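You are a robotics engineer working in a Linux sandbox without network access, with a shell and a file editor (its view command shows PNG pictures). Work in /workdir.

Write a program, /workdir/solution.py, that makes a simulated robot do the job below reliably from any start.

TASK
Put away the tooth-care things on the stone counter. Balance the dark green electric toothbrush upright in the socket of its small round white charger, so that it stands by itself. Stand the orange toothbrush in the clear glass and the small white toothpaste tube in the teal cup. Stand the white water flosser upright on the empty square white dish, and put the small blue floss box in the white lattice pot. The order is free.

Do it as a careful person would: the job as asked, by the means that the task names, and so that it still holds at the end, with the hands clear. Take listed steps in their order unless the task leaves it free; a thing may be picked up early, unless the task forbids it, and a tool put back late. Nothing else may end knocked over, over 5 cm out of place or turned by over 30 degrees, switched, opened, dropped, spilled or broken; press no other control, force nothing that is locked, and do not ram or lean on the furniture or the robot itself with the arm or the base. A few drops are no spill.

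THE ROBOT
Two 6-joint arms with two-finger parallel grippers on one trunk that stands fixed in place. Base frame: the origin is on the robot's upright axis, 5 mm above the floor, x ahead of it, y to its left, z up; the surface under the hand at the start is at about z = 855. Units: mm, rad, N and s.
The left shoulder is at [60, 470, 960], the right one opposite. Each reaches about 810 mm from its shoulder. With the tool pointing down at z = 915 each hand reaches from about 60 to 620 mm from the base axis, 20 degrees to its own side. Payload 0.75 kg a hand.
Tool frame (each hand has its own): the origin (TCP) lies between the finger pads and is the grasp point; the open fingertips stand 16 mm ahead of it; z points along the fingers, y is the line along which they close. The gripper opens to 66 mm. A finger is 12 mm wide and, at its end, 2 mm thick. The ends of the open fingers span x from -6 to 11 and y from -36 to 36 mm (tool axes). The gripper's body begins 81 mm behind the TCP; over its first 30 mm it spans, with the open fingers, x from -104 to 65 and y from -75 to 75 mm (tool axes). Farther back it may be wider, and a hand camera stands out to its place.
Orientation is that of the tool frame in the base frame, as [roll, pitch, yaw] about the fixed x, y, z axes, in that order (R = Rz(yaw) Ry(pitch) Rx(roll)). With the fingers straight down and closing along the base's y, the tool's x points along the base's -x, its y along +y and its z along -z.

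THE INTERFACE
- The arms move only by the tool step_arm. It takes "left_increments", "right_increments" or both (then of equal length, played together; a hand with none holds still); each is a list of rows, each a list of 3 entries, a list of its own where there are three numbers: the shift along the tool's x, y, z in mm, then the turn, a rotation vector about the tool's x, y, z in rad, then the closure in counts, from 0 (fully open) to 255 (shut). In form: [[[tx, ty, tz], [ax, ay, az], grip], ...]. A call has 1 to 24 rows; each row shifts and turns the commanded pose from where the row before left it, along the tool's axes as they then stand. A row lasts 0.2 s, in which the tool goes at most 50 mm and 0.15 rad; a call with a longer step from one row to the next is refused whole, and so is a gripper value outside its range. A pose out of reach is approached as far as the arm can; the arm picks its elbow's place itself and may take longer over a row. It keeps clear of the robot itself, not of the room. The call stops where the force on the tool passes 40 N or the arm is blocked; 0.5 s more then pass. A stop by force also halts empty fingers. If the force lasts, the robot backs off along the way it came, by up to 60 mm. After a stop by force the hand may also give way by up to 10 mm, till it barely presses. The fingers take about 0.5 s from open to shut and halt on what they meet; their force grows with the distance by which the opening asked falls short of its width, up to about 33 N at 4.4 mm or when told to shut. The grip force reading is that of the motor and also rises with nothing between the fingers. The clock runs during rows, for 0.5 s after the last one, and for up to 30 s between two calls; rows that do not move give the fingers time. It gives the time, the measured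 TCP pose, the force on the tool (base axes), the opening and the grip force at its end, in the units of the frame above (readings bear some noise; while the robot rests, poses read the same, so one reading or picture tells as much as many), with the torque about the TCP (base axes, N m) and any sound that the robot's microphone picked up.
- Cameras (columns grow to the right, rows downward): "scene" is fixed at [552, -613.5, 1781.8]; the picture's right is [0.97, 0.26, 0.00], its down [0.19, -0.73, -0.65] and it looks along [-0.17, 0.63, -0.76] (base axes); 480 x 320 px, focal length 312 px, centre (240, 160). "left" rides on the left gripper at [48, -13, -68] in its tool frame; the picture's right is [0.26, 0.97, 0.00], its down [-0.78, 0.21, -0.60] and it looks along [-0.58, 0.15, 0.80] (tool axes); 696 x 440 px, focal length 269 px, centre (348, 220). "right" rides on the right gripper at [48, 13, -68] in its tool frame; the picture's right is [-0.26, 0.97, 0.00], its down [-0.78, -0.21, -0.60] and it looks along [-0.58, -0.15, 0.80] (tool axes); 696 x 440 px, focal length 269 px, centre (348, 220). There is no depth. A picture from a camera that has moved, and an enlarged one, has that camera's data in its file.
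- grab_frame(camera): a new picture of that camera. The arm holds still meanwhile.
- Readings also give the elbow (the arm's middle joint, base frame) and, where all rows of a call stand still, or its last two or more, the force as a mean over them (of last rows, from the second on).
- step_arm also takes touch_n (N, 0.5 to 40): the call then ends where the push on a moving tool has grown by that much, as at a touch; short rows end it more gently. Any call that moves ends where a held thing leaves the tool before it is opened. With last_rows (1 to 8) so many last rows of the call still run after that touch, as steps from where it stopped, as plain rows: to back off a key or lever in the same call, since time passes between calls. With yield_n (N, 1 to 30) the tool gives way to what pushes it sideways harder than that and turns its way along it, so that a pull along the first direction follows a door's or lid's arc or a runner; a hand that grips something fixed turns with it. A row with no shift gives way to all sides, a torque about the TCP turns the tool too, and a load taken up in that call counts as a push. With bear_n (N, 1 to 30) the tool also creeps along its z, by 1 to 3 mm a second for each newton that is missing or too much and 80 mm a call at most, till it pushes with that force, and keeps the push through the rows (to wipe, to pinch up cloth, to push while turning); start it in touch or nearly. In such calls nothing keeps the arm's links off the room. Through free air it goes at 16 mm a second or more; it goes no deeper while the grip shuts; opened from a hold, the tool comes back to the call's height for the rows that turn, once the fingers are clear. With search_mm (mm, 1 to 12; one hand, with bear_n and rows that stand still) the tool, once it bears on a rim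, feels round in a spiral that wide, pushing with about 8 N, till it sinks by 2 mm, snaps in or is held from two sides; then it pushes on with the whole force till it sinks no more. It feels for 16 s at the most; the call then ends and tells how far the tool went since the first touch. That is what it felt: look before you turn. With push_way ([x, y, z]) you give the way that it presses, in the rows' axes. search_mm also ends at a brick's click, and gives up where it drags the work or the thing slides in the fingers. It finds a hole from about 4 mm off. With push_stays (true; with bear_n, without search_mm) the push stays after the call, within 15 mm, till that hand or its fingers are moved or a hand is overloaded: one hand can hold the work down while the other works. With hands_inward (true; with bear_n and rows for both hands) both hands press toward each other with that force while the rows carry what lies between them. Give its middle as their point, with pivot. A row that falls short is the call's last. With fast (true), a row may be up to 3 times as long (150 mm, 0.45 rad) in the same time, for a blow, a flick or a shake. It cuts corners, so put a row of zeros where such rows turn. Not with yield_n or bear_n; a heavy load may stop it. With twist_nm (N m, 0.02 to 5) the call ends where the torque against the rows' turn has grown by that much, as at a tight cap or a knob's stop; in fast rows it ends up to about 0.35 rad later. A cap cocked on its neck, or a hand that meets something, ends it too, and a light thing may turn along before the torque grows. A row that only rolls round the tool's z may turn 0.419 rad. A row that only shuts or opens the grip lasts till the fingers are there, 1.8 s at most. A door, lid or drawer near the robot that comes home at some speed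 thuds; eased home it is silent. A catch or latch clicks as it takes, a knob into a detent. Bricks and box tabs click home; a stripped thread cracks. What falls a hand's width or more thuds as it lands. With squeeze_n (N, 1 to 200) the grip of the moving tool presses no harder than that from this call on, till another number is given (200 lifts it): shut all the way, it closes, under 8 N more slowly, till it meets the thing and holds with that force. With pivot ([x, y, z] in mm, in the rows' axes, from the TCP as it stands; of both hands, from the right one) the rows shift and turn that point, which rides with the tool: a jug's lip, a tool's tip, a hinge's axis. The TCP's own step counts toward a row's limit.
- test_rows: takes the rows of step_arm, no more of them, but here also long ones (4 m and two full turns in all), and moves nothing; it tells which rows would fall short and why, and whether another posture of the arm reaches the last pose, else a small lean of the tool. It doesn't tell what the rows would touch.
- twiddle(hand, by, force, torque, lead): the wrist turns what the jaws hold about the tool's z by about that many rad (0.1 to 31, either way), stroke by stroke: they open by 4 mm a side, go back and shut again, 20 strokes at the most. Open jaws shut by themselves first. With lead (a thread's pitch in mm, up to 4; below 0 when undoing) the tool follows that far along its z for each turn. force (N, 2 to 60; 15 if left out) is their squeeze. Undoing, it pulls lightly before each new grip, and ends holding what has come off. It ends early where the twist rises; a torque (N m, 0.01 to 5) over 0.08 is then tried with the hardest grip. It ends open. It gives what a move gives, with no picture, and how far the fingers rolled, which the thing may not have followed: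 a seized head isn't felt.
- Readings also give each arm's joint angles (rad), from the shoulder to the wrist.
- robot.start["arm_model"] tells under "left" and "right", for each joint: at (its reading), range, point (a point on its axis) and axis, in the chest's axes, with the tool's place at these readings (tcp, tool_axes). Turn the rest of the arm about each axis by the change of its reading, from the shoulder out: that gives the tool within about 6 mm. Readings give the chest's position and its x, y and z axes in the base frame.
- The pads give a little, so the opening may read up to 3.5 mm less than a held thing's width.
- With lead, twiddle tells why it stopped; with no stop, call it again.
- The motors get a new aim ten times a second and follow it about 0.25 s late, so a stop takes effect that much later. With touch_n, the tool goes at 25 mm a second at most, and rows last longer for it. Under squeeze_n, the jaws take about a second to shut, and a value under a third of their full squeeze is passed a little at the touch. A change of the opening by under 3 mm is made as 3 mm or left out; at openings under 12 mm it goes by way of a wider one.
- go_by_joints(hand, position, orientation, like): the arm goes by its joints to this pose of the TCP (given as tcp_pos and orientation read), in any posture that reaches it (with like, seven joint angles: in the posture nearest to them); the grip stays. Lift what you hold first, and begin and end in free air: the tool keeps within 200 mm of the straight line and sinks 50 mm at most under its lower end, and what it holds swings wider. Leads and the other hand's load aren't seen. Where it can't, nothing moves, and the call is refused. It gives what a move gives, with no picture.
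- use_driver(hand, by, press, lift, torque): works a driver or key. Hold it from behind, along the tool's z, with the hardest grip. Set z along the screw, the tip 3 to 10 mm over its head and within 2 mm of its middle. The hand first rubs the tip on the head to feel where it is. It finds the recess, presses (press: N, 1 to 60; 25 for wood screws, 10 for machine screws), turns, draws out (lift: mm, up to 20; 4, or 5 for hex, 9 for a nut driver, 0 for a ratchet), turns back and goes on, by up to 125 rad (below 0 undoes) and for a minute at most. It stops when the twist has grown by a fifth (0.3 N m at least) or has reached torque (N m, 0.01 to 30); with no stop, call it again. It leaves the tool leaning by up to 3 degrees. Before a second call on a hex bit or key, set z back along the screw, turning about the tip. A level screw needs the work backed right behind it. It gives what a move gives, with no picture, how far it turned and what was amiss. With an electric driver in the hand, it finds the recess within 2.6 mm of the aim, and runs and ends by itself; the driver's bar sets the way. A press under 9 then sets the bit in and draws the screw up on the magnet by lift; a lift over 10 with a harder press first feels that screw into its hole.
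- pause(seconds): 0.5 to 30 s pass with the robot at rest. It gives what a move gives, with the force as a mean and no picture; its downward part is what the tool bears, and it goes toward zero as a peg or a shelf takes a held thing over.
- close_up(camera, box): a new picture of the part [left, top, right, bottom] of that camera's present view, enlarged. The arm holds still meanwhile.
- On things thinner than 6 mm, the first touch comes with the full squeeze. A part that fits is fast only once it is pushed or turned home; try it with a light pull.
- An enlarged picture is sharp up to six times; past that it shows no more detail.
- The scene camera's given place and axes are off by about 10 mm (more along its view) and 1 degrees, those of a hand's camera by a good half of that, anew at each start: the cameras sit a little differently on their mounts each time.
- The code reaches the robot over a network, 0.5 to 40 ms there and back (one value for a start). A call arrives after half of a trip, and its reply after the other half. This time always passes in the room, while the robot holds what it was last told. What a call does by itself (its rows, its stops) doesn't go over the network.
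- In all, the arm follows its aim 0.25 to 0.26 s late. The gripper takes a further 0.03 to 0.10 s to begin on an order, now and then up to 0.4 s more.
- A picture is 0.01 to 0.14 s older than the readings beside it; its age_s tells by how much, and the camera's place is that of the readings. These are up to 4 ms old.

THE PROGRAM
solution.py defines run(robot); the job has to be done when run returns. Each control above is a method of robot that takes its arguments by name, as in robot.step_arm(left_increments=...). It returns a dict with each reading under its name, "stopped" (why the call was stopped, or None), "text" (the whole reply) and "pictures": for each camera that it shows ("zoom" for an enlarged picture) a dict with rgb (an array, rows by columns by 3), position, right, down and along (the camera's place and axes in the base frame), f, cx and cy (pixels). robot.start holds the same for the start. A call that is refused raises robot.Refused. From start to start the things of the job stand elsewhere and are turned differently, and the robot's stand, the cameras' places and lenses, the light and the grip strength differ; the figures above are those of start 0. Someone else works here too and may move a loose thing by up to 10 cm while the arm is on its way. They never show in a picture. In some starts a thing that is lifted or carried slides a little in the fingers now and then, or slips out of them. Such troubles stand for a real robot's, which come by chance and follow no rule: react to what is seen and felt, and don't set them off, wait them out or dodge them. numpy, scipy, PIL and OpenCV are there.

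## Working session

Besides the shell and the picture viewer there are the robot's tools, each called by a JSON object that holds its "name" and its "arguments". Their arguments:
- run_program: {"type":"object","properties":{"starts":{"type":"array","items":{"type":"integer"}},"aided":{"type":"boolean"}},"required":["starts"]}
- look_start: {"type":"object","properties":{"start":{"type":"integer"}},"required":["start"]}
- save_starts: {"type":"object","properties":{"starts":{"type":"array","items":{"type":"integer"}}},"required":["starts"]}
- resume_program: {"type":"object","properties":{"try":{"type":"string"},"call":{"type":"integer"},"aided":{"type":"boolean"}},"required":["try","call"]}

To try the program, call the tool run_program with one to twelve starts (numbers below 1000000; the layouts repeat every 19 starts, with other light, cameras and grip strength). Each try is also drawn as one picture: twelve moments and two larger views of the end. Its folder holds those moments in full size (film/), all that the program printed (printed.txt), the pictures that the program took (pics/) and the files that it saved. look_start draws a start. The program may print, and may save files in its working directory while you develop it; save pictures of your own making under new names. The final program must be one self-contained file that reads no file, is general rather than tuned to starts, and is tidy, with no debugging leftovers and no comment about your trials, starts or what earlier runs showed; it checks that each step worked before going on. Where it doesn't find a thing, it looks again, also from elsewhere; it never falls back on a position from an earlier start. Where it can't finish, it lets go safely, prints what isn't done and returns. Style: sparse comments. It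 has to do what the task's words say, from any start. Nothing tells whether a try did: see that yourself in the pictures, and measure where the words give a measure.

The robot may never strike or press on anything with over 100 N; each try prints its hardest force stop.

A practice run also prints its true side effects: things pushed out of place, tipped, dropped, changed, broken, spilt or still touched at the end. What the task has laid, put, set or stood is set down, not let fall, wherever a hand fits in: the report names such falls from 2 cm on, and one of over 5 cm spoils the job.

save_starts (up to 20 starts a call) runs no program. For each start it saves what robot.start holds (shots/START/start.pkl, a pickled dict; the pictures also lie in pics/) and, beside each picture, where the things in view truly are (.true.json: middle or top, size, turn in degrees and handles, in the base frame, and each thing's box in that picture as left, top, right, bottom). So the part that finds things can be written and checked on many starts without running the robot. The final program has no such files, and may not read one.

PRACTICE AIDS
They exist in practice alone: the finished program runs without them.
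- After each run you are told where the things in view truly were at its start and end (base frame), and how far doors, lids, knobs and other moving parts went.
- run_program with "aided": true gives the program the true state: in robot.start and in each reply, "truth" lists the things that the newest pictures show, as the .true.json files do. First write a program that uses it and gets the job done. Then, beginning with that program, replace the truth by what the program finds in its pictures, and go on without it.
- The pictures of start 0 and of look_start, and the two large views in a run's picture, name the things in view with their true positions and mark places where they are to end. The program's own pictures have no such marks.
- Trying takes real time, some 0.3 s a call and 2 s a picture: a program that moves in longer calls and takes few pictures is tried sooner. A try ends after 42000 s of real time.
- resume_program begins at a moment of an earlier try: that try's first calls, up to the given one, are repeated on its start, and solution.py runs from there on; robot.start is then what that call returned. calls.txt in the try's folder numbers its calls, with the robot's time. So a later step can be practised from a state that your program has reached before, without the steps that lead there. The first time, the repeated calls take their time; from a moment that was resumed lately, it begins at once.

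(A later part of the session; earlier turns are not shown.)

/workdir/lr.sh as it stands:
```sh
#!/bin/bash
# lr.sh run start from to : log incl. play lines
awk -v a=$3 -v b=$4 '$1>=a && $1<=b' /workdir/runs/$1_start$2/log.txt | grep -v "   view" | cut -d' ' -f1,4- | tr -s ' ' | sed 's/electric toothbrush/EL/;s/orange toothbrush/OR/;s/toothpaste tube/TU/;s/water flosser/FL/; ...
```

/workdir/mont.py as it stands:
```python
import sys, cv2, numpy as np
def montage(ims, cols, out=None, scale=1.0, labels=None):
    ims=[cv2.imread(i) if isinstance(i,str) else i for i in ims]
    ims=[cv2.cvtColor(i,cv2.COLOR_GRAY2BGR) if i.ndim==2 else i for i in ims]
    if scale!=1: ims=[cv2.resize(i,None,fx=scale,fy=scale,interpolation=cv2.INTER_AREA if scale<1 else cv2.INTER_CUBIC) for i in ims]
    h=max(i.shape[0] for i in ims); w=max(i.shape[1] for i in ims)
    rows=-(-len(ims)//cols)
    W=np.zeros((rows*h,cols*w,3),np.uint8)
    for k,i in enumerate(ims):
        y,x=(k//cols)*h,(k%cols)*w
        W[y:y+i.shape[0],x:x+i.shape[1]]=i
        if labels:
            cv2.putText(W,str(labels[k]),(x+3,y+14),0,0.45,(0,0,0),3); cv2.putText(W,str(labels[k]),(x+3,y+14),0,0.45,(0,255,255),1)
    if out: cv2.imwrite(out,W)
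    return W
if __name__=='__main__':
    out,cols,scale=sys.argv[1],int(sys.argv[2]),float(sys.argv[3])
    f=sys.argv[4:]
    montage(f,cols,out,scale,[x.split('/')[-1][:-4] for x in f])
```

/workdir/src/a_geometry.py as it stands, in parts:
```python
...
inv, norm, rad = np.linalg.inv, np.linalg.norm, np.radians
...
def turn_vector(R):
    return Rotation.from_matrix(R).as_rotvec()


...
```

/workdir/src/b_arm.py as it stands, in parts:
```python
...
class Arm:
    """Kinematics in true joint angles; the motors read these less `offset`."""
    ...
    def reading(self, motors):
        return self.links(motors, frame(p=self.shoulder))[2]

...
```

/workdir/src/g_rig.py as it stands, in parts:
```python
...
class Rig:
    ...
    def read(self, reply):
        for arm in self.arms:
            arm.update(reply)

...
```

View /workdir/v/a.png

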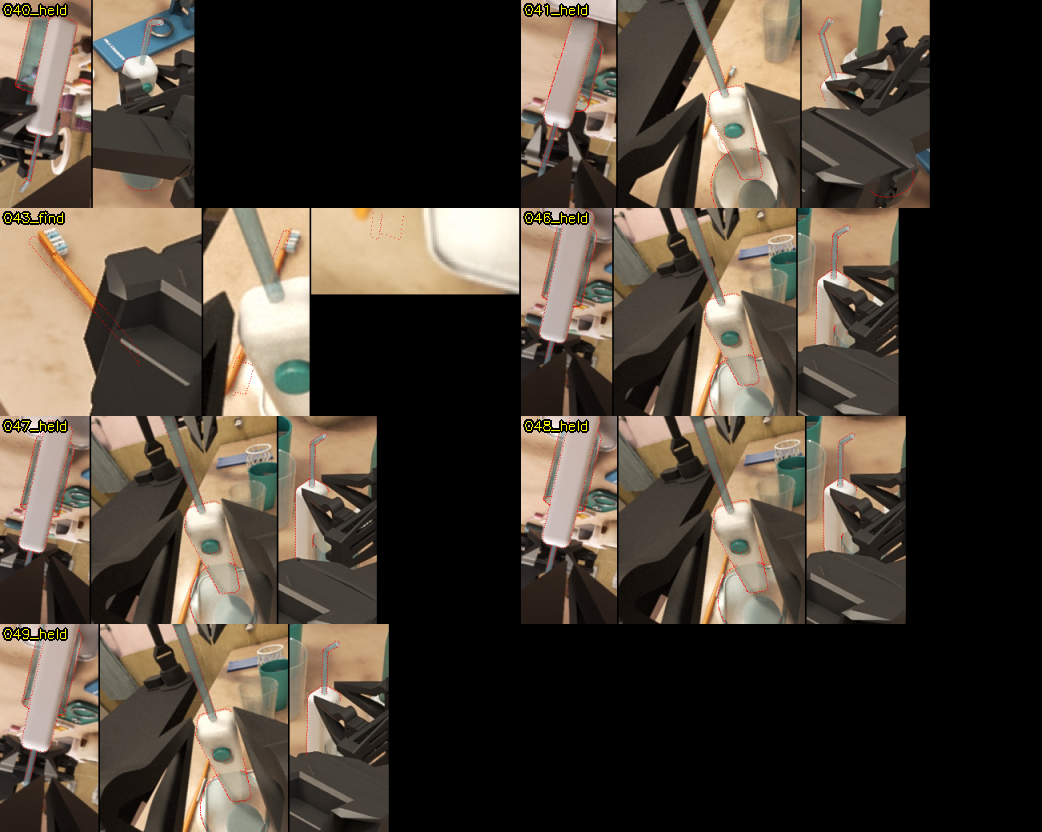

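```bash
cd /workdir && ./lr.sh 015 48 233 240; ./lr.sh 015 48 290 297; grep -h "   view r" runs/015_start48/log.txt | awk '$1>225&&$1<236' | cut -d' ' -f1,4-; cat > dev/t26.py <<'E'
exec(open('/workdir/dev/off.py').read())
def jac(a,q):
    T=a.reading(q); D=a.reading(q+1e-5*np.eye(6))
    return np.r_[(D[:,:3,3]-T[:3,3]).T/1e3,np.array([turn_vector(d[:3,:3]@T[:3,:3].T) for d in D]).T]/1e-5
ALL=[]
for d in sorted(glob.glob('runs/01[35]_start*')):
    f=open(d+'/replies.pkl','rb'); st=pickle.load(f); A=[Arm(n,st) for n in('left','right')]; R={a:[] for a in A}; last={}; i=0
    while True:
        try: n,r=pickle.load(f)
        except EOFError: break
        i+=1
        if n!='step_arm': continue
        for a in A:
            q=np.delete(r[a.name+'_joint angles'],2)
            if a in last and np.abs(q-last[a]).max()>.05:
                F=np.array(r[a.name+'_ft_force']); R[a].append(np.r_[q,jac(a,q).T@np.r_[F,r[a.name+'_wrist_torque']],norm(F),i])
            last[a]=q
    s=d[-2:]
    for a in A:
        X=np.array(R[a]); ALL.append(X); s+=' | %s sweep %s all %s'%(a.name[0],np.abs(X[X[:,-1]<50,7:9]).max(0).round(1),np.percentile(np.abs(X[:,6:11]),93,axis=0).round(1))
    print(s)
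X=np.concatenate(ALL)
for lo,hi in((.3,.5),(.5,.6),(.6,.7),(.7,.8),(.8,.9),(.9,1.1),(1.1,1.5)):
    m=(X[:,2]>lo)&(X[:,2]<hi); print(lo,hi,m.sum(),np.percentile(X[m,12],[50,90,100]),np.percentile(X[m,7:9],[0,100],axis=0).T.ravel())
E
python3 dev/t26.py
```

```text
233 refit #16 OR [446.5 -208.7 874.6] moved [0.3 2.9 -0.1] 1.4° lean 89.8 foot -0.2 0.80 1.60 0.95 | true [1.5 -1.7 0.6] 6 867.00
234 play r 7 [449. -156. 899.] err [2. 2.7 12.2] lead [-6.6 15.2 8.4] q [71 62 120 -3 139 -68] w 31.00
235 play r 1 [450. -155. 898.] err [2.6 3.4 12. ] lead [-6.6 30.4 7.4] q [71 62 120 -3 138 -68] w 31.00
236 play r 1 [450. -155. 898.] err [2.6 3.6 11.8] lead [-6. 43.8 8.4] q [71 62 120 -3 138 -68] w 31.00
237 play r 1 [450. -155. 898.] err [2.9 3.6 11.8] lead [-6.4 57.4 17.5] q [71 62 120 -3 138 -68] w 31.00
238 play r 1 [451. -155. 898.] err [3.3 3.8 11.4] lead [-7.3 70.2 26.9] q [71 62 120 -4 138 -68] w 31.00
239 play r 2 [451. -155. 898.] err [3.5 3.5 11.2] lead [-7.7 70.7 25.3] q [71 62 120 -4 138 -68] w 0.00
239 gripped 0.00 7.00
240 TEXT stopped in row 1 (right hand): the force on the tool passed its limit at 40 N (the readings are from after the stop); the commanded pose is n
240 SETBACK OR stopped in row 1 (right hand): the force on the tool passed its limit at 40 N (the readings are from after the stop); the commanded pos
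292 refit #20 OR [446.4 -208.1 874.7] moved [0. 1.1 0. ] 0.1° lean 89.8 foot 0.1 0.76 2.04 0.93 | true [1.4 -1.1 0.7] 6 867.00
293 play r 7 [449. -164. 906.] err [1.5 5.5 17.6] lead [-9. 4.7 -2.6] q [71 69 106 -8 158 244] w 31.00
294 play r 1 [449. -164. 906.] err [1.4 5.3 17.4] lead [-9.3 41.3 -3.3] q [71 69 106 -8 158 244] w 31.00
295 play r 1 [450. -164. 905.] err [2.5 5.7 16.9] lead [-9.9 53.8 -0.4] q [72 69 105 -8 158 244] w 31.00
296 play r 1 [451. -163. 905.] err [3.4 6.2 16.6] lead [-10.6 63.2 8.4] q [72 70 104 -9 158 244] w 31.00
297 TEXT stopped in row 1 (right hand): the force on the tool passed its limit at 40 N (the readings are from after the stop); the commanded pose is n
297 SETBACK OR stopped in row 1 (right hand): the force on the tool passed its limit at 40 N (the readings are from after the stop); the commanded pos
231    view r 63 [0.1 1.2 0.1]
19 | l sweep [2.  4.9] all [2.6 3.6 5.3 0.9 4.6] | r sweep [2.3 5.4] all [2.3 2.9 5.4 0.9 4.7]
20 | l sweep [2.6 5.7] all [2.4 4.2 5.8 0.6 5. ] | r sweep [3.2 6.3] all [2.8 3.1 5.9 1.1 5.2]
21 | l sweep [3.4 6. ] all [2.4 2.7 5.7 0.5 4.8] | r sweep [2.3 5.3] all [2.8 4.9 5.4 0.6 4.6]
23 | l sweep [3.2 6.1] all [3.7 4.2 6.2 1.1 5.3] | r sweep [2.6 5.5] all [2.6 2.8 5.6 0.9 4.9]
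27 | l sweep [2.4 5.2] all [2.7 3.6 5.2 0.5 4.5] | r sweep [3.2 6.2] all [2.7 3.2 6.  0.8 5.2]
31 | l sweep [2.7 5.8] all [2.3 4.5 6.1 0.7 4.8] | r sweep [2.5 6.1] all [2.9 4.  5.5 1.2 4.6]
39 | l sweep [2.6 5.7] all [2.9 4.8 5.9 0.6 5.2] | r sweep [2.6 6.5] all [2.7 2.7 5.5 1.4 4.7]
40 | l sweep [2.9 5.7] all [2.3 4.5 6.6 0.9 4.7] | r sweep [3.3 5.8] all [3.3 5.4 4.7 1.2 3.7]
43 | l sweep [2.6 5.7] all [2.6 3.6 5.6 0.9 5. ] | r sweep [2.4 6.1] all [3.3 3.9 5.9 1.4 4.9]
47 | l sweep [2.  4.9] all [2.4 3.7 6.  0.8 4.4] | r sweep [2.3 5.2] all [2.6 3.8 4.8 1.2 4.3]
48 | l sweep [2.4 5.5] all [2.1 2.7 5.4 0.8 4.5] | r sweep [3.2 6.4] all [2.2 5.1 6.9 0.9 5.3]
49 | l sweep [2.3 4.9] all [2.6 4.2 6.3 1.  5. ] | r sweep [3.1 5.9] all [2.7 3.4 5.  1.5 4.8]
50 | l sweep [2.7 5.8] all [2.3 3.5 5.7 0.9 4.5] | r sweep [3.3 6.1] all [2.8 3.9 5.6 1.1 4.5]
51 | l sweep [2.7 6. ] all [2.4 4.7 6.3 0.8 5.4] | r sweep [3.  5.9] all [2.8 4.  5.7 1.  4.5]
0.3 0.5 25 [25.33 29.27 34.56] [-2.11  4.93 -1.37  7.29]
0.5 0.6 32 [31.25 35.07 38.32] [-1.14  5.01 -0.34  7.98]
0.6 0.7 128 [29.35 31.8  39.8 ] [-3.48  4.87 -4.6   8.03]
0.7 0.8 70 [27.48 32.06 37.71] [-3.72  6.97 -7.43  7.91]
0.8 0.9 58 [24.14 31.07 33.3 ] [-6.91  8.74 -7.48  7.75]
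0.9 1.1 187 [23.2  28.35 31.97] [ -9.11   9.99 -10.34   7.25]
1.1 1.5 463 [16.96 22.06 27.92] [-12.63   6.8  -10.06   7.25]
```

```bash
cd /workdir && ls && wc -l src/*.py
```

```text
build.sh
dev
ed.py
lg.sh
lr.sh
mont.py
par.sh
pics
runs
shots
solution.py
src
start0
v
  111 src/a_geometry.py
  188 src/b_arm.py
  250 src/c_stone.py
  218 src/d_things.py
  257 src/e_sight.py
  278 src/f_plan.py
  191 src/g_rig.py
  450 src/h_job.py
 1943 total
```

```bash
cd /workdir && cat src/a_geometry.py src/b_arm.py
```

```text
"""Puts away the tooth-care things on the stone counter.

The pattern of the stone serves as a map that gives every picture's true viewpoint and calibrates both arms.
Things are found and followed by fitting their shapes to several pictures. Units: mm, rad, N.
"""
import collections
import contextlib
import copy
import functools
import itertools

import cv2
import numpy as np
from scipy.ndimage import map_coordinates
from scipy.optimize import least_squares
from scipy.sparse.csgraph import dijkstra
from scipy.spatial import ConvexHull
from scipy.spatial.transform import Rotation

inv, norm, rad = np.linalg.inv, np.linalg.norm, np.radians
UP = np.array([0., 0., 1.])


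# ---------------------------------------------------------------- geometry

def turn(vector):
    return cv2.Rodrigues(np.asarray(vector, float))[0]


def turns(vectors):
    return Rotation.from_rotvec(vectors).as_matrix()


def turn_vector(R):
    return Rotation.from_matrix(R).as_rotvec()


def about(axis, angle):
    R = np.zeros(np.shape(angle) + (3, 3))
    i, j = (axis + 1) % 3, (axis + 2) % 3
    R[..., axis, axis] = 1
    R[..., i, i] = R[..., j, j] = np.cos(angle)
    R[..., j, i] = np.sin(angle)
    R[..., i, j] = -R[..., j, i]
    return R


rot_x, rot_y, rot_z = (functools.partial(about, axis) for axis in range(3))


def frame(R=np.eye(3), p=(0, 0, 0)):
    T = np.zeros(np.broadcast_shapes(R.shape[:-2], np.shape(p)[:-1]) + (4, 4))
    T[..., :3, :3], T[..., :3, 3], T[..., 3, 3] = R, p, 1
    return T


def shifted(T, by):
    return frame(p=by) @ T


def backed(T, by):
    return T @ frame(p=-by * UP)


def nudged(T, step):
    return T @ frame(turn(step[:3]), step[3:6])


def apply(T, points):
    return np.asarray(points, float) @ T[..., :3, :3].swapaxes(-1, -2) + (T[:3, 3] if T.ndim == 2 else T[..., None, :3, 3])


def unit(v):
    return v / (norm(v, axis=-1, keepdims=True) + 1e-12)


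def apart(A, B):
    return norm(A[:3, 3] - B[:3, 3]), np.arccos(np.clip(((A[:3, :3] * B[:3, :3]).sum() - 1) / 2, -1, 1))


def between(A, B, mm, angle):
    distance, swing = apart(A, B)
    n = int(max(distance / mm, swing / angle)) + 1
    w = turn_vector(A[:3, :3].T @ B[:3, :3])
    return [frame(A[:3, :3] @ turn(w * s), A[:3, 3] * (1 - s) + B[:3, 3] * s) for s in np.arange(1, n + 1) / n]


def pointing(yaw, pitch, roll=0.):
    return rot_z(yaw) @ rot_y(np.pi / 2 + pitch) @ rot_z(roll)


def bearing(v):
    return np.arctan2(v[..., 1], v[..., 0])


def lean(T):
    return np.arccos(np.clip(T[..., 2, 2], -1, 1))


def grid(*axes):
    return np.stack(np.meshgrid(*axes, indexing='ij'), -1).astype(float)


def combinations(*axes):
    return grid(*axes).reshape(-1, len(axes)).T


def blur(a, sigma):
    return cv2.GaussianBlur(a, (0, 0), sigma)


# ---------------------------------------------------------------- convex parts

def rings(*levels, at=(0, 0), sides=24):
    """Level ellipses, each given as (z, radius) or (z, x radius, y radius)."""
    a = np.linspace(0, 2 * np.pi, sides, endpoint=False)
    return np.concatenate([np.c_[at[0] + r[0] * np.cos(a), at[1] + r[-1] * np.sin(a), np.full(sides, z)]
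                           for z, *r in levels])


def block(xs, ys, zs, rounding=0.):
    corners = np.array(list(itertools.product(*[(a + rounding, b - rounding) for a, b in (xs, ys, zs)])))
    return swollen(corners, rounding) if rounding else corners


def swollen(points, radius):
    ball = unit(np.array([d for d in itertools.product((-1., 0, 1), repeat=3) if any(d)]))
    return (np.asarray(points, float)[:, None] + radius * ball).reshape(-1, 3)


def planes_of(points):
    return np.unique(ConvexHull(points).equations.round(4), axis=0)


def outside_by(planes, points):
    return (points @ planes[:, :3].T + planes[:, 3]).max(-1)


def stretch_inside(planes, starts, end):
    """For each line from a start to `end`, the fractions at which it enters and leaves a convex body."""
    height = starts @ planes[:, :3].T + planes[:, 3]
    rate = (end - starts) @ planes[:, :3].T + 1e-9
    t = -height / rate
    return np.where(rate < 0, t, 0).max(1).clip(0), np.where(rate > 0, t, 1).min(1).clip(max=1)


class Part:
    def __init__(self, points, colour=None, cavity=None, rims=(), clear=False):
        self.points, self.colour, self.rims, self.clear = points, colour, rims, clear
        self.planes = planes_of(points)
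        self.cavity = None if cavity is None else planes_of(cavity)
        self.middle = (points.min(0) + points.max(0)) / 2
        self.radius = norm(points - self.middle, axis=1).max()

    def distance(self, points):
        d = outside_by(self.planes, points)
        return d if self.cavity is None else np.maximum(d, -outside_by(self.cavity, points))

    def hides(self, points, eye):
        rays = unit(points - eye)
        if self.clear or norm(np.cross(rays, self.middle - eye), axis=1).min() > self.radius:
            return np.zeros(len(points), bool)
        a, b = stretch_inside(self.planes + [0, 0, 0, .4], points, eye)
        if self.cavity is None:
            return b > a
        c, d = stretch_inside(self.cavity - [0, 0, 0, .4], points, eye)
        return (b > a) & ((c > a) | (d < b))


# ---------------------------------------------------------------- arm model

UPPER_ARM, FOREARM, HAND, ELBOW_BEND = 305.85, 300., 199.8, 0.196
FULL_OPENING, SHUT = 66., 2.3
FINGER = [(16, 1, 9, 0, 1.5), (0, -6, 13, 0, 8), (-20, -15, 19, 2, 17), (-40, -24, 25, 4, 25),
          (-57, -28, 30, 5, 27), (-75, -21, 22, 5, 27)]
HAND_BLOCKS = [((-22, 28), (-76, 76), (-103, -72)), ((-38, 35), (-32, 32), (-215, -95)),
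               ((-105, -52), (-23, 23), (-128, -81)), ((-70, -30), (-20, 20), (-125, -100)),
               ((30, 66), (-28, 28), (-95, -58))]


def finger(side):
    return np.array([[x, side * y, z] for z, x0, x1, y0, y1 in FINGER for x in (x0, x1) for y in (y0, y1)], float)


FINGER_PARTS = {side: Part(swollen(finger(side), 1.5)) for side in (-1, 1)}
HAND_PARTS = [Part(block(*extent)) for extent in HAND_BLOCKS]
LINK_PART = Part(rings((-35, 36), (335, 36), sides=8))


class Arm:
    """Kinematics in true joint angles; the motors read these less `offset`."""
    SPREAD = np.r_[rad([1., 1, 1, 3, 3, 3]), rad([.4] * 3), 6, 6, 15, .003, .008, 1e-4, 2, 2, 2]

    def __init__(self, name, start):
        self.name = name
        self.side = 1 if name == 'left' else -1
        model = start['arm_model'][name]
        self.shoulder = np.add(model['point'][1], start['chest position'])
        self.low, self.high = np.delete(model['range'], 2, 0).T
        self.errors = np.zeros(18)  # joint offsets, camera mount, base
        self.update(start)
        self.mount = inv(self.reading(self.motors)) @ camera_frame(start['pictures'][name])
        self.closure = 0
        self.assume_at_rest()

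    def assume_at_rest(self):
        self.aim = self.target = self.motors
        self.command, self.aligned = self.reading(self.aim), False
        self.drag = np.zeros(6)  # the way that each joint last went, from -1 to 1
        self.trim = np.zeros((2, 6))  # what it was found to lack, going back and going forward

    def aim_at(self, target):
        """The motor angles to ask for, so that the joints get to `target` against friction and weight."""
        self.drag = np.clip(self.drag + (target - self.target) / .001, -1, 1)
        self.trim = self.trim * np.exp(-np.abs(target - self.target).max() / .7)
        self.target = target
        reach = UPPER_ARM * np.sin(target[1] + ELBOW_BEND) + FOREARM * np.sin(target[1] + target[2])
        weight = np.array([0, 9.5 - .054 * reach, -3, 0, -4, 0])
        friction = np.array([2, 4 + .03 * reach, 7, 2, 3, 2])
        self.aim = target + (weight + friction * self.drag) / 1000 + (self.trim * [1 - self.drag, 1 + self.drag]).sum(0) / 2
        return self.aim

    def rows_to(self, target):
        for T in between(self.command, self.reading(self.aim_at(target)), 49, .148):
            step = inv(self.command) @ T
            shift, spin = step[:3, 3].round(1), turn_vector(step[:3, :3]).round(4)  # as the robot rounds them
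            self.command = self.command @ frame(turn(spin), shift)
            yield [shift.tolist(), spin.tolist(), self.closure]

    def update(self, reply):
        T = frame(Rotation.from_euler('xyz', reply[self.name + '_orientation']).as_matrix(),
                  reply[self.name + '_tcp_pos'])
        angles = np.delete(reply[self.name + '_joint angles'], 2)

        def misfit(q):
            D = inv(T) @ self.reading(q)
            return np.r_[D[:3, 3] / .1, D[[2, 0, 1], [1, 2, 0]] / 4e-4, (q - angles) / 1e-3]
        self.motors = least_squares(misfit, angles, method='lm').x
        self.opening = reply[self.name + '_grip_width']
        self.force = np.array(reply[self.name + '_ft_force'])

    @property
    def offset(self):
        return self.errors[:6]

    @property
    def q(self):
        return self.motors + self.offset

    @property
    def pose(self):
        return self.tool(self.q)

    def base(self, errors=None):
        return nudged(frame(p=self.shoulder), (self.errors if errors is None else errors)[12:])

    def links(self, q, base):
        """Frames of the upper arm, the forearm and the tool, for one posture or many."""
        a, b, c, d, e, f = np.moveaxis(q, -1, 0)
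        waist = base @ frame(rot_z(-self.side * a))
        upper = waist @ frame(rot_y(b + ELBOW_BEND))
        fore = upper @ frame(rot_y(c - ELBOW_BEND), UPPER_ARM * UP)
        wrist = fore @ frame(rot_z(-self.side * d) @ rot_y(e) @ rot_z(-self.side * f), FOREARM * UP)
        return upper, fore, wrist @ frame(p=HAND * UP)

    def tool(self, q):
        return self.links(q, self.base())[2]

    def reading(self, motors):
        return self.links(motors, frame(p=self.shoulder))[2]

    def camera(self, motors, errors):
        return nudged(self.links(motors + errors[:6], self.base(errors))[2] @ self.mount, errors[6:12])

    def posture(self, T):
        """The joint angles for one tool pose or many, and how far they keep from the limits (rad)."""
        T = inv(self.base()) @ T
        w = T[..., :3, 3] - T[..., :3, 2] * HAND
        c = ((w * w).sum(-1) - UPPER_ARM ** 2 - FOREARM ** 2) / (2 * UPPER_ARM * FOREARM)
        bend = np.arccos(np.clip(c, -1, 1))
        lift = (np.arctan2(norm(w[..., :2], axis=-1), w[..., 2])
                - np.arctan2(FOREARM * np.sin(bend), UPPER_ARM + FOREARM * np.cos(bend)))
        M = rot_y(-lift - bend) @ rot_z(-bearing(w)) @ T[..., :3, :3]
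        q = np.stack([-self.side * bearing(w), lift - ELBOW_BEND, bend + ELBOW_BEND, -self.side * bearing(M[..., 2]),
                      np.arccos(np.clip(M[..., 2, 2], -1, 1)), -self.side * np.arctan2(M[..., 2, 1], -M[..., 2, 0])], -1)
        spare = (np.minimum(q - self.low, self.high - q) - np.abs(self.offset)).min(-1) - .04
        return q, np.minimum(spare, np.minimum(bend, q[..., 4]) - .18)

    def looking(self, place, target, roll=0.):
        """The tool pose at `place` that has `target` in the free part of the hand camera's view."""
        d = unit(target - place)
        return frame(pointing(bearing(d), -np.arcsin(d[..., 2]), roll) @ rot_y(rad(10)), place)

    def solids(self, q=None):
        upper, fore, tool = self.links(self.q if q is None else q, self.base())
        return ([(LINK_PART, upper), (LINK_PART, fore)] + [(part, tool) for part in HAND_PARTS]
                + [(part, tool @ frame(p=[0, side * self.opening / 2, 0])) for side, part in FINGER_PARTS.items()])
```

```bash
cd /workdir && cat src/c_stone.py src/d_things.py
```

```text
# ---------------------------------------------------------------- pictures and the map of the stone

def camera_frame(picture):
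    u, _, v = np.linalg.svd(np.stack([picture['right'], picture['down'], picture['along']], 1))
    return frame(u @ v, picture['position'])


# Hue in degrees and a trapezium of strengths, both of the log chroma less the stone's.
COLOURS = {'white': (127, (.02, .14, .38, .52)), 'green': (171, (.1, .2, .5, .7)), 'teal': (172, (.25, .45, 3, 4)),
           'blue': (131, (.38, .58, 3, 4)), 'orange': (-58, (.17, .35, 3, 4))}


def chroma(rgb):
    logs = np.log(rgb.astype(np.float32) + 8)
    return logs[..., ::2] - logs[..., 1:2]


def edge_tensor(rgb):
    smooth = blur(rgb.astype(np.float32), .9)
    layers = np.dstack([1.5 * chroma(smooth), .7 * np.log(smooth.mean(2) + 8)])
    dx, dy = (cv2.Scharr(layers, -1, *d, scale=1 / 32) for d in ((1, 0), (0, 1)))
    xx, yy, xy = (dx * dx).sum(2), (dy * dy).sum(2), (dx * dy).sum(2)
    return np.dstack([xx - yy, 2 * xy, xx + yy])


def sample(image, pixels):
    pixels = pixels.astype(np.float32)
    return cv2.remap(image, pixels.reshape(len(pixels), -1, 2), None, cv2.INTER_LINEAR).reshape(
        pixels.shape[:-1] + image.shape[2:])


class View:
    def __init__(self, picture, arms, arm=None):
        self.rgb = np.asarray(picture['rgb'])
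        self.f = picture['f']
        self.centre = np.array([picture['cx'], picture['cy']]) - .5
        self.T = arm.camera(arm.motors, arm.errors) if arm else camera_frame(picture)
        self.arm = arm
        self.states = {a: copy.copy(a) for a in arms}
        self.motors = arm.motors if arm else None
        self.tint = np.zeros(2)

    def robot(self):
        for arm, state in self.states.items():
            state.errors = arm.errors
        solids = [solid for arm, state in self.states.items() if arm is not self.arm for solid in state.solids()]
        if self.arm:
            correction = self.T @ inv(self.arm.camera(self.motors, self.arm.errors))
            solids += [(part, correction @ T) for part, T in self.states[self.arm].solids()[-2:]]
        return solids

    @property
    def size(self):
        return np.array(self.rgb.shape[1::-1])

    def depth(self, points):
        return (points - self.T[:3, 3]) @ self.T[:3, 2]

    def project(self, points, T=None):
        T = self.T if T is None else T
        p = (points - T[:3, 3]) @ T[:3, :3]
        return p[..., :2] / np.maximum(p[..., 2:], 1.) * self.f + self.centre

    def cast(self, pixels, z, T=None):
        T = self.T if T is None else T
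        rays = np.c_[(pixels - self.centre) / self.f, np.ones(len(pixels))] @ T[:3, :3].T
        return T[:3, 3] + rays * ((z - T[2, 3]) / rays[:, 2:])

    def from_above(self, image, z, corner, shape, cell):
        """`image` laid onto the level plane at z; rows run along x and columns along y."""
        K = np.array([[self.f, 0, self.centre[0]], [0, self.f, self.centre[1]], [0, 0, 1]])
        H = K @ self.T[:3, :3].T @ np.c_[[0, cell, 0], [cell, 0, 0], np.r_[corner, z] - self.T[:3, 3]]
        flat = cv2.warpPerspective(image, H, (int(shape[1]), int(shape[0])),
                                   flags=cv2.INTER_LINEAR | cv2.WARP_INVERSE_MAP)
        i, j = np.ogrid[:shape[0], :shape[1]]
        flat[H[2, 0] * j + H[2, 1] * i + H[2, 2] < 20] = 0
        return flat

    def shows(self, points, border=2):
        u = self.project(points)
        return (self.depth(points) > 15) & (u > border).all(-1) & (u < self.size - 1 - border).all(-1)

    def cut(self, points, margin, cell):
        """The part of the view around `points`, at no less than `cell` mm a pixel."""
        scale = max(self.depth(points).mean(), 30) / self.f
        u = self.project(points)
        low = np.clip(u.min(0) - margin / scale, 0, self.size - 16).astype(int)
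        high = np.clip(u.max(0) + margin / scale, low + 16, self.size).astype(int)
        k = int(np.clip(round(cell / scale), 1, (high - low).min() // 8))
        count = (high - low) // k
        part = copy.copy(self)
        part.robot = self.robot
        part.rgb = cv2.resize(self.rgb[low[1]:low[1] + k * count[1], low[0]:low[0] + k * count[0]].astype(np.float32),
                              tuple(count.tolist()), interpolation=cv2.INTER_AREA)
        part.f, part.centre = self.f / k, (self.centre - low + .5) / k - .5
        part.edges = edge_tensor(part.rgb)
        part.noise = 5 * np.percentile(part.edges[..., 2], 25) + 1e-5
        return part

    def evidence(self, colour):
        hue, strengths = COLOURS[colour]
        c = chroma(self.rgb) - self.tint.astype(np.float32)
        along, across = np.moveaxis(c @ rot_z(rad(hue))[:2, :2].astype(np.float32), -1, 0)
        e = np.interp(along, strengths, (0, 1, 1, 0)) * np.clip(2 - np.abs(across) / (.03 + .2 * np.abs(along)), 0, 1)
        return (e * (self.rgb[..., 1] > (70 if colour == 'white' else 12))).astype(np.float32)

    def unblocked(self):
        mask = np.ones(self.rgb.shape[:2], np.float32)
        for part, T in self.robot:
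            points = apply(T, part.points)
            if (self.depth(points) > 8).sum() > 2:
                outline = cv2.convexHull(self.project(points[self.depth(points) > 8]).astype(np.int32))
                cv2.fillConvexPoly(mask, outline, 0)
        return mask

    def smooth_stone(self):
        c = blur(self.rgb.astype(np.float32), 1.)
        logs = np.log(c + 8)
        steep = np.hypot(cv2.Sobel(logs, -1, 1, 0), cv2.Sobel(logs, -1, 0, 1)).max(2) > .26
        r, g, b = cv2.split(c)
        warm = (r > .97 * g) & (g > .95 * b) & (r > 1.1 * b) & (r > 60)
        return cv2.erode((warm & ~steep).astype(np.uint8), np.ones((5, 5), np.uint8))


def match_patches(pattern, mask, wanted, wanted_mask, half, reach, step, least):
    """Rows of (row, column, shift along rows, shift along columns) of the patches found again in `wanted`."""
    side = 2 * half
    usable = (cv2.blur(mask, (side, side)) > .6) & (cv2.blur(wanted_mask, (side, side)) > .35)
    padded = np.pad(wanted, reach)
    energy = cv2.boxFilter(padded * padded, -1, (side, side), normalize=False)
    found = []
    for i, j in np.argwhere(usable[half:-half:step, half:-half:step]) * step + half:
        patch = pattern[i - half:i + half, j - half:j + half]
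        own = (patch * patch).sum()
        c = cv2.matchTemplate(padded[i - half:i + half + 2 * reach, j - half:j + half + 2 * reach], patch, cv2.TM_CCORR)
        c /= np.sqrt(np.maximum(energy[i:i + 2 * reach + 1, j:j + 2 * reach + 1], .3 * own) * own) + 1e-6
        y, x = np.unravel_index(c.argmax(), c.shape)
        if c[y, x] > least and 0 < min(x, y) and max(x, y) < 2 * reach:
            found.append([i - .5, j - .5, y - reach + peak_shift(*c[y - 1:y + 2, x]),
                          x - reach + peak_shift(*c[y, x - 1:x + 2])])
    return np.reshape(found, (-1, 4))


def peak_shift(before, at, after):
    return .5 * (before - after) / (before - 2 * at + after - 1e-9)


class Stone:
    """The counter top's height and its pattern, at 1 mm a cell."""
    CORNER, SHAPE = np.array([240., -900.]), (720, 1800)

    def __init__(self, z, views):
        self.z = z
        total, weight = np.zeros((2, *self.SHAPE), np.float32)
        for view in views:
            pattern, mask = self.pattern_in(view)
            share = 1 if view.arm else 3
            total += share * pattern
            weight += share * mask
        self.pattern = total / (weight + .5)
        self.mask = (weight > 0).astype(np.float32)

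    def pattern_in(self, view):
        if not hasattr(view, 'stone'):
            view.stone = cv2.merge([np.log(view.rgb.astype(np.float32) + 8).mean(2),
                                    view.smooth_stone().astype(np.float32)])
        grey, mask = cv2.split(view.from_above(view.stone, self.z, self.CORNER, self.SHAPE, 1))
        x, y, h = (view.T[:3, 3] - np.r_[self.CORNER, self.z])
        i, j = np.ogrid[:self.SHAPE[0], :self.SHAPE[1]]
        sharp = (i - x) ** 2 + (j - y) ** 2 + h * h < 6 * view.f * h
        mask = ((mask > .99) & sharp).astype(np.float32)
        fine, wide = (blur(grey * mask, s) / (blur(mask, s) + 1e-6) for s in (1.2, 5))
        return np.tanh((fine - wide) * mask / .025), mask

    def pairs(self, view, coarse):
        """Pixels of `view` and the points of the map that they show."""
        layers = [*self.pattern_in(view), self.pattern, self.mask]
        if coarse:
            layers = [np.ascontiguousarray(blur(a, 1.5)[::2, ::2]) for a in layers]
            found = 2 * match_patches(*layers, half=17, reach=45, step=9, least=.4)
        else:
            found = match_patches(*layers, half=17, reach=9, step=14, least=.5)
        if len(found) < 10:
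            return None
        seen, true = found[:, :2] + self.CORNER, found[:, :2] + found[:, 2:] + self.CORNER
        agree = cv2.findHomography(seen, true, cv2.RANSAC, 4. if coarse else 1.2, maxIters=4000)[1].ravel() > 0
        if agree.sum() < (16 if coarse else 10):
            return None
        level = np.full(agree.sum(), self.z)
        return view.project(np.c_[seen[agree], level]), np.c_[true[agree], level]

    def locate(self, view, stages=(False,), mm=3., angle=.01):
        """Corrects view.T by the pattern and returns the matches, or None."""
        expected = view.T
        spread = np.repeat([angle, mm], 3)
        for coarse in stages:
            found = self.pairs(view, coarse)
            if found is None:
                view.T = expected
                return None
            pixels, points = found
            fit = least_squares(lambda x: np.r_[(view.project(points, nudged(expected, x * spread)) - pixels).ravel(), x],
                                np.zeros(6), loss='soft_l1', f_scale=2. if coarse else 1.)
            view.T = nudged(expected, fit.x * spread)
        if np.abs(fit.x).max() > 4 or np.median(np.abs(fit.fun[:-6])) > 1:
            view.T = expected
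            return None
        return found


def calibrate(overview, nominal, z, arms, views):
    """Finds the scene camera's pose, the counter's height and the arms' errors together."""
    spread = np.r_[rad([1.] * 3), 10, 10, 20, 30, Arm.SPREAD, Arm.SPREAD]
    x, matches, stone = np.zeros(len(spread)), {}, Stone(z, [overview])

    def errors_of(x, arm):
        return (x * spread)[7:].reshape(2, -1)[arms.index(arm)]

    def misfit(x):
        scene, level, rows = nudged(nominal, (x * spread)[:6]), z + x[6] * spread[6], [x]
        for arm in arms:
            own = [view for view in matches if view.arm is arm]
            cameras = arm.camera(np.reshape([view.motors for view in own], (-1, 6)), errors_of(x, arm))
            for view, T in zip(own, cameras):
                here, there = matches[view]
                rows.append((view.project(overview.cast(there, level, scene), T) - here).ravel())
        return np.concatenate(rows)

    for _ in range(2):
        for view in views:
            sure = sum(v.arm is view.arm for v in matches) >= 4 and x.any()
            found = stone.locate(view) if sure else None
            found = found or stone.locate(view, (True, False, False), 25., .08)
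            matches.pop(view, None)
            if found:
                some = np.linspace(0, len(found[0]) - 1, min(len(found[0]), 100)).astype(int)
                matches[view] = found[0][some], overview.project(found[1][some])
        x = least_squares(misfit, x, loss='soft_l1', f_scale=5., max_nfev=15).x
        x = least_squares(misfit, x, loss='cauchy', f_scale=2., max_nfev=15).x
        overview.T = nudged(nominal, (x * spread)[:6])
        stone = Stone(z + x[6] * spread[6], [overview])
        for view in views:
            view.T = view.arm.camera(view.motors, errors_of(x, view.arm))
    for arm in arms:
        arm.errors = errors_of(x, arm)
    placed = [view for view in views if stone.locate(view)]
    return Stone(stone.z, [overview] + placed), placed


# ---------------------------------------------------------------- the things

UPRIGHT = np.eye(3)
ON_SIDE = rot_x(np.pi / 2), rot_x(-np.pi / 2)


TIP, PAD = np.array([4.5, 0, 10]), np.array([3., 0, 0])
ALL_ROUND = np.arange(0, 360, 15)


def tool_poses(points, pad, yaw, pitch, roll):
    R = pointing(rad(yaw), rad(pitch), rad(roll))
    return frame(R, points - R @ pad)


class Thing:
    """A shape made of convex parts. Its origin is the middle of its foot, and z is up when it stands."""
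    name = colour = None
    rests = (UPRIGHT,)
    symmetry = 1  # how many turns about z look alike; 0 for a round thing
    forms = (0,)
    size_spread = .015
    least_likeness = .3
    bare = None  # points of a face on which nothing lies
    squeeze = 200.
    leans = (0,)  # how it may come to rest in its holder
    shows_at = None  # for a thing that its holder hides, the height at which to look for it

    def __init__(self):
        self.pose, self.failed_grasps = None, []
        self.shape_as(self.forms[0], 1.)

    def shape_as(self, form, scale):
        self.form, self.scale = form, scale
        self.parts = list(self.shape())
        self.points = np.concatenate([part.points for part in self.parts])
        self.middle = (self.points.min(0) + self.points.max(0)) / 2
        self.radius = norm(self.points - self.middle, axis=1).max()
        self.field = None

    def part(self, points, colour=None, cavity=None, rims=(), clear=False):
        s = self.scale
        return Part(s * points, colour, None if cavity is None else s * cavity, [s * rim for rim in rims], clear)

    @property
    def place(self):
        return apply(self.pose, self.middle)

    def resting(self, R, x, y, z):
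        return frame(R, np.r_[[x, y] - (R @ self.middle)[:2], z - (self.points @ R[2]).min()])

    def goals(self):
        """Poses on a holder's floor, seen from the middle of that floor, and their costs."""
        yaw = np.arange(0, 360, 10)
        return frame(rot_z(rad(yaw))), 0. * yaw

    def exact_distance(self, points):
        return np.min([part.distance(points) for part in self.parts], 0)

    def distance(self, points, pose=None):
        """Signed distances of points of the room, up to 30 mm."""
        low, high = self.points.min(0) - 30, self.points.max(0) + 30
        if self.field is None:
            cells = grid(*[np.arange(a, b + 2, 2) for a, b in zip(low, high)])
            self.field = np.array([self.exact_distance(layer) for layer in cells]).clip(max=30)
        local = apply(inv(self.pose if pose is None else pose), points)
        near = ((local > low) & (local < high)).all(-1)
        d = np.full(near.shape, 30.)
        d[near] = map_coordinates(self.field, (local[near] - low).T / 2, order=1)
        return d


class ElectricBrush(Thing):
    name, colour, symmetry = 'electric toothbrush', 'green', 0
    rests = (UPRIGHT, ON_SIDE[0])

    def shape(self):
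        yield self.part(rings((0, 13.8), (2, 14.1), (100, 13.6), (117, 12.6), (143, 9), (150, 4.5)), 'green')
        yield self.part(rings((148, 4.4), (221, 4), sides=12), 'white')

    def grasps(self):
        """Tool poses in the thing's frame, the widths between the fingers, and costs."""
        yaw, pitch, roll = combinations(ALL_ROUND, range(10, 50, 5), (0, 180))
        return tool_poses(118 * self.scale * UP, PAD, yaw, pitch, roll), 26 + 0 * yaw, 0 * yaw


class OrangeBrush(Thing):
    name, colour = 'orange toothbrush', 'orange'
    rests = ON_SIDE
    leans = (.5, .36)

    def shape(self):
        yield self.part(rings((0, 3.8), (50, 5.3), (92, 3.7), sides=12), 'orange')
        yield self.part(np.r_[rings((90, 3.7), sides=12), rings((152, 2.8), at=(-3, 0), sides=12)], 'orange')
        yield self.part(block((-5, -1), (-5.5, 5.5), (150, 180)), 'orange')
        yield self.part(block((-1, 9), (-4, 4), (153, 177)), 'white')

    def grasps(self):
        down = np.degrees(bearing(-self.pose[2]))
        at, yaw, pitch, roll = combinations((25, 45, 70, 90, 105, 118, 130), (down - 8, down, down + 8), range(-32, 70, 8),
                                            (0, 180))
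        points = self.scale * np.c_[(90 - at) / 21, 0 * at, at]
        return tool_poses(points, TIP + 2 * UP, yaw, pitch, roll), 7 + 0 * at, ((pitch - 30) / 50) ** 2

    def goals(self):
        toward, yaw = combinations(ALL_ROUND[::3], ALL_ROUND)
        way = rot_z(rad(toward))
        return frame(turns(way[..., 1] * .34) @ rot_z(rad(yaw)), 1.2 * UP - 7 * way[..., 0]), 0 * yaw


class Tube(Thing):
    name, colour, symmetry = 'toothpaste tube', 'white', 2
    rests = (UPRIGHT, rot_x(np.pi / 2 + .1))
    squeeze, shows_at = 8., 98.

    def shape(self):
        yield self.part(np.r_[rings((12.5, 10.6)), block((-14, 14), (-.6, .6), (84, 86))], 'white')
        yield self.part(rings((0, 10.3), (12.5, 10.3)), 'teal')

    def covers(self, view, points):
        red, green, _ = sample(blur(view.rgb, 1.), view.project(points)).T
        return red - (np.median((red + 1) / (green + 2)) + .15) * green > 3

    def grasps(self):
        yaw, pitch, roll = combinations(range(0, 360, 90), range(40, 91, 5), (0, 180))
        by_edges = yaw % 180 > 0
        points = np.where(by_edges, 76, 72)[:, None] * self.scale * UP
        return tool_poses(points, TIP, yaw, pitch, roll), np.where(by_edges, 27, 7), 1. * by_edges

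    def goals(self):
        yaw, x, y, z = combinations(ALL_ROUND, (-10, 0, 10), (-10, 0, 10), (0, 7, 14))
        return frame(rot_z(rad(yaw)), np.c_[x, y, z]), np.hypot(x, y) / 30 + z / 2


class Flosser(Thing):
    name, colour = 'water flosser', 'white'
    rests = (UPRIGHT, rot_y(rad(-18)) @ ON_SIDE[0], rot_y(rad(-18)) @ ON_SIDE[1])

    def shape(self):
        yield self.part(block((-41.6, -11.6), (-16.4, 16.4), (0, 150), 6.5), 'white')
        yield self.part(rings((0, 28), (90.5, 29), at=(15, 0)), 'white', rims=[rings((90.5, 29), at=(15, 0))], clear=True)
        yield self.part(rings((149, 3), (212, 3), at=(-26.7, 0), sides=8))
        yield self.part(swollen([(-26.7, 0, 212), (-9.7, 0, 231.5)], 3))
        yield self.part(rings((-13, 7.5), (-8, 7.5), at=(125, 0), sides=12)[:, ::-1], 'teal')

    def grasps(self):
        yaw, pitch, roll = combinations((0, 180), range(5, 65, 5), (0, 180))
        return tool_poses(self.scale * np.array([-27, 0, 127]), PAD, yaw, pitch, roll), 33 + 0 * yaw, yaw / 360


class FlossBox(Thing):
    name, colour, size_spread = 'floss box', 'blue', .06
    forms = tuple(rad([0, 11, 21]))
    shows_at = 20.

    def shape(self):
        hinge = frame(rot_y(-self.form), (-23, 0, 13.5))
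        yield self.part(block((-23, 23), (-23, 23), (0, 13), 4), 'blue')
        yield self.part(apply(hinge, block((0, 46), (-23, 23), (.5, 4.5), 1.5)), 'blue')
        yield self.part(apply(hinge, block((45, 50), (-7, 7), (1.5, 4))), 'blue')

    def covers(self, view, points):
        return sample(view.evidence(self.colour), view.project(points))

    def grasps(self):
        yaw, pitch, roll = combinations((0, 180), range(25, 91, 5), (0, 180))
        points = np.c_[-12 * np.cos(rad(yaw)), 0 * yaw, 6.5 + 0 * yaw]
        return tool_poses(self.scale * points, TIP + 2 * UP, yaw, pitch, roll), 46 * self.scale + 0 * yaw, 0 * yaw

    def goals(self):
        yaw, tilt, z = combinations(ALL_ROUND, range(-90, 91, 15), range(56, 82, 3))
        R = rot_z(rad(yaw)) @ rot_y(rad(tilt))
        return frame(R, z[:, None] * UP - R @ self.middle), (z - 72) / 3


class Cup(Thing):
    name, colour, symmetry = 'teal cup', 'teal', 0
    floor, rim, mouth = 4., 100., 33.

    def shape(self):
        yield self.part(rings((0, 30), (100, 36)), self.colour, rings((4, 27), (200, 39.2)),
                        [rings((100, 36)), rings((100, 33)), rings((4, 27))], clear=self.colour == 'white')


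class Glass(Cup):
    name, colour, least_likeness = 'glass', 'white', .13


class Pot(Thing):
    name, colour, symmetry, size_spread = 'lattice pot', 'white', 0, .05
    floor, rim, mouth = 4., 83., 36.

    def shape(self):
        yield self.part(rings((0, 40.6), (83, 41)), 'white', rings((4, 35.5), (200, 35.5)),
                        [rings((80, 41), (83, 41)), rings((81.5, 35.4))], clear=True)


class Charger(Thing):
    name, colour, symmetry = 'charger', 'white', 0
    floor, rim, mouth = 12., 27.5, 16.

    def shape(self):
        yield self.part(rings((0, 33), (8.5, 33), (12, 29.7)), 'white')
        yield self.part(rings((11, 21.7), (26, 21.7), (27.5, 18.5)), 'white', rings((12, 16), (90, 16)),
                        [rings((27.5, 16.3))])


class Dish(Thing):
    name, colour, symmetry = 'dish', 'white', 4
    floor, rim, mouth = 4., 8., 48.
    bare = combinations(range(-36, 37, 4), range(-36, 37, 4), [4]).T

    def shape(self):
        def outline(z, half):
            return np.concatenate([rings((z, 14), at=at) for at in itertools.product((14 - half, half - 14), repeat=2)])
        yield self.part(np.r_[outline(0, 54), outline(8, 55)], 'white', np.r_[outline(3, 51), outline(90, 51)])
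```

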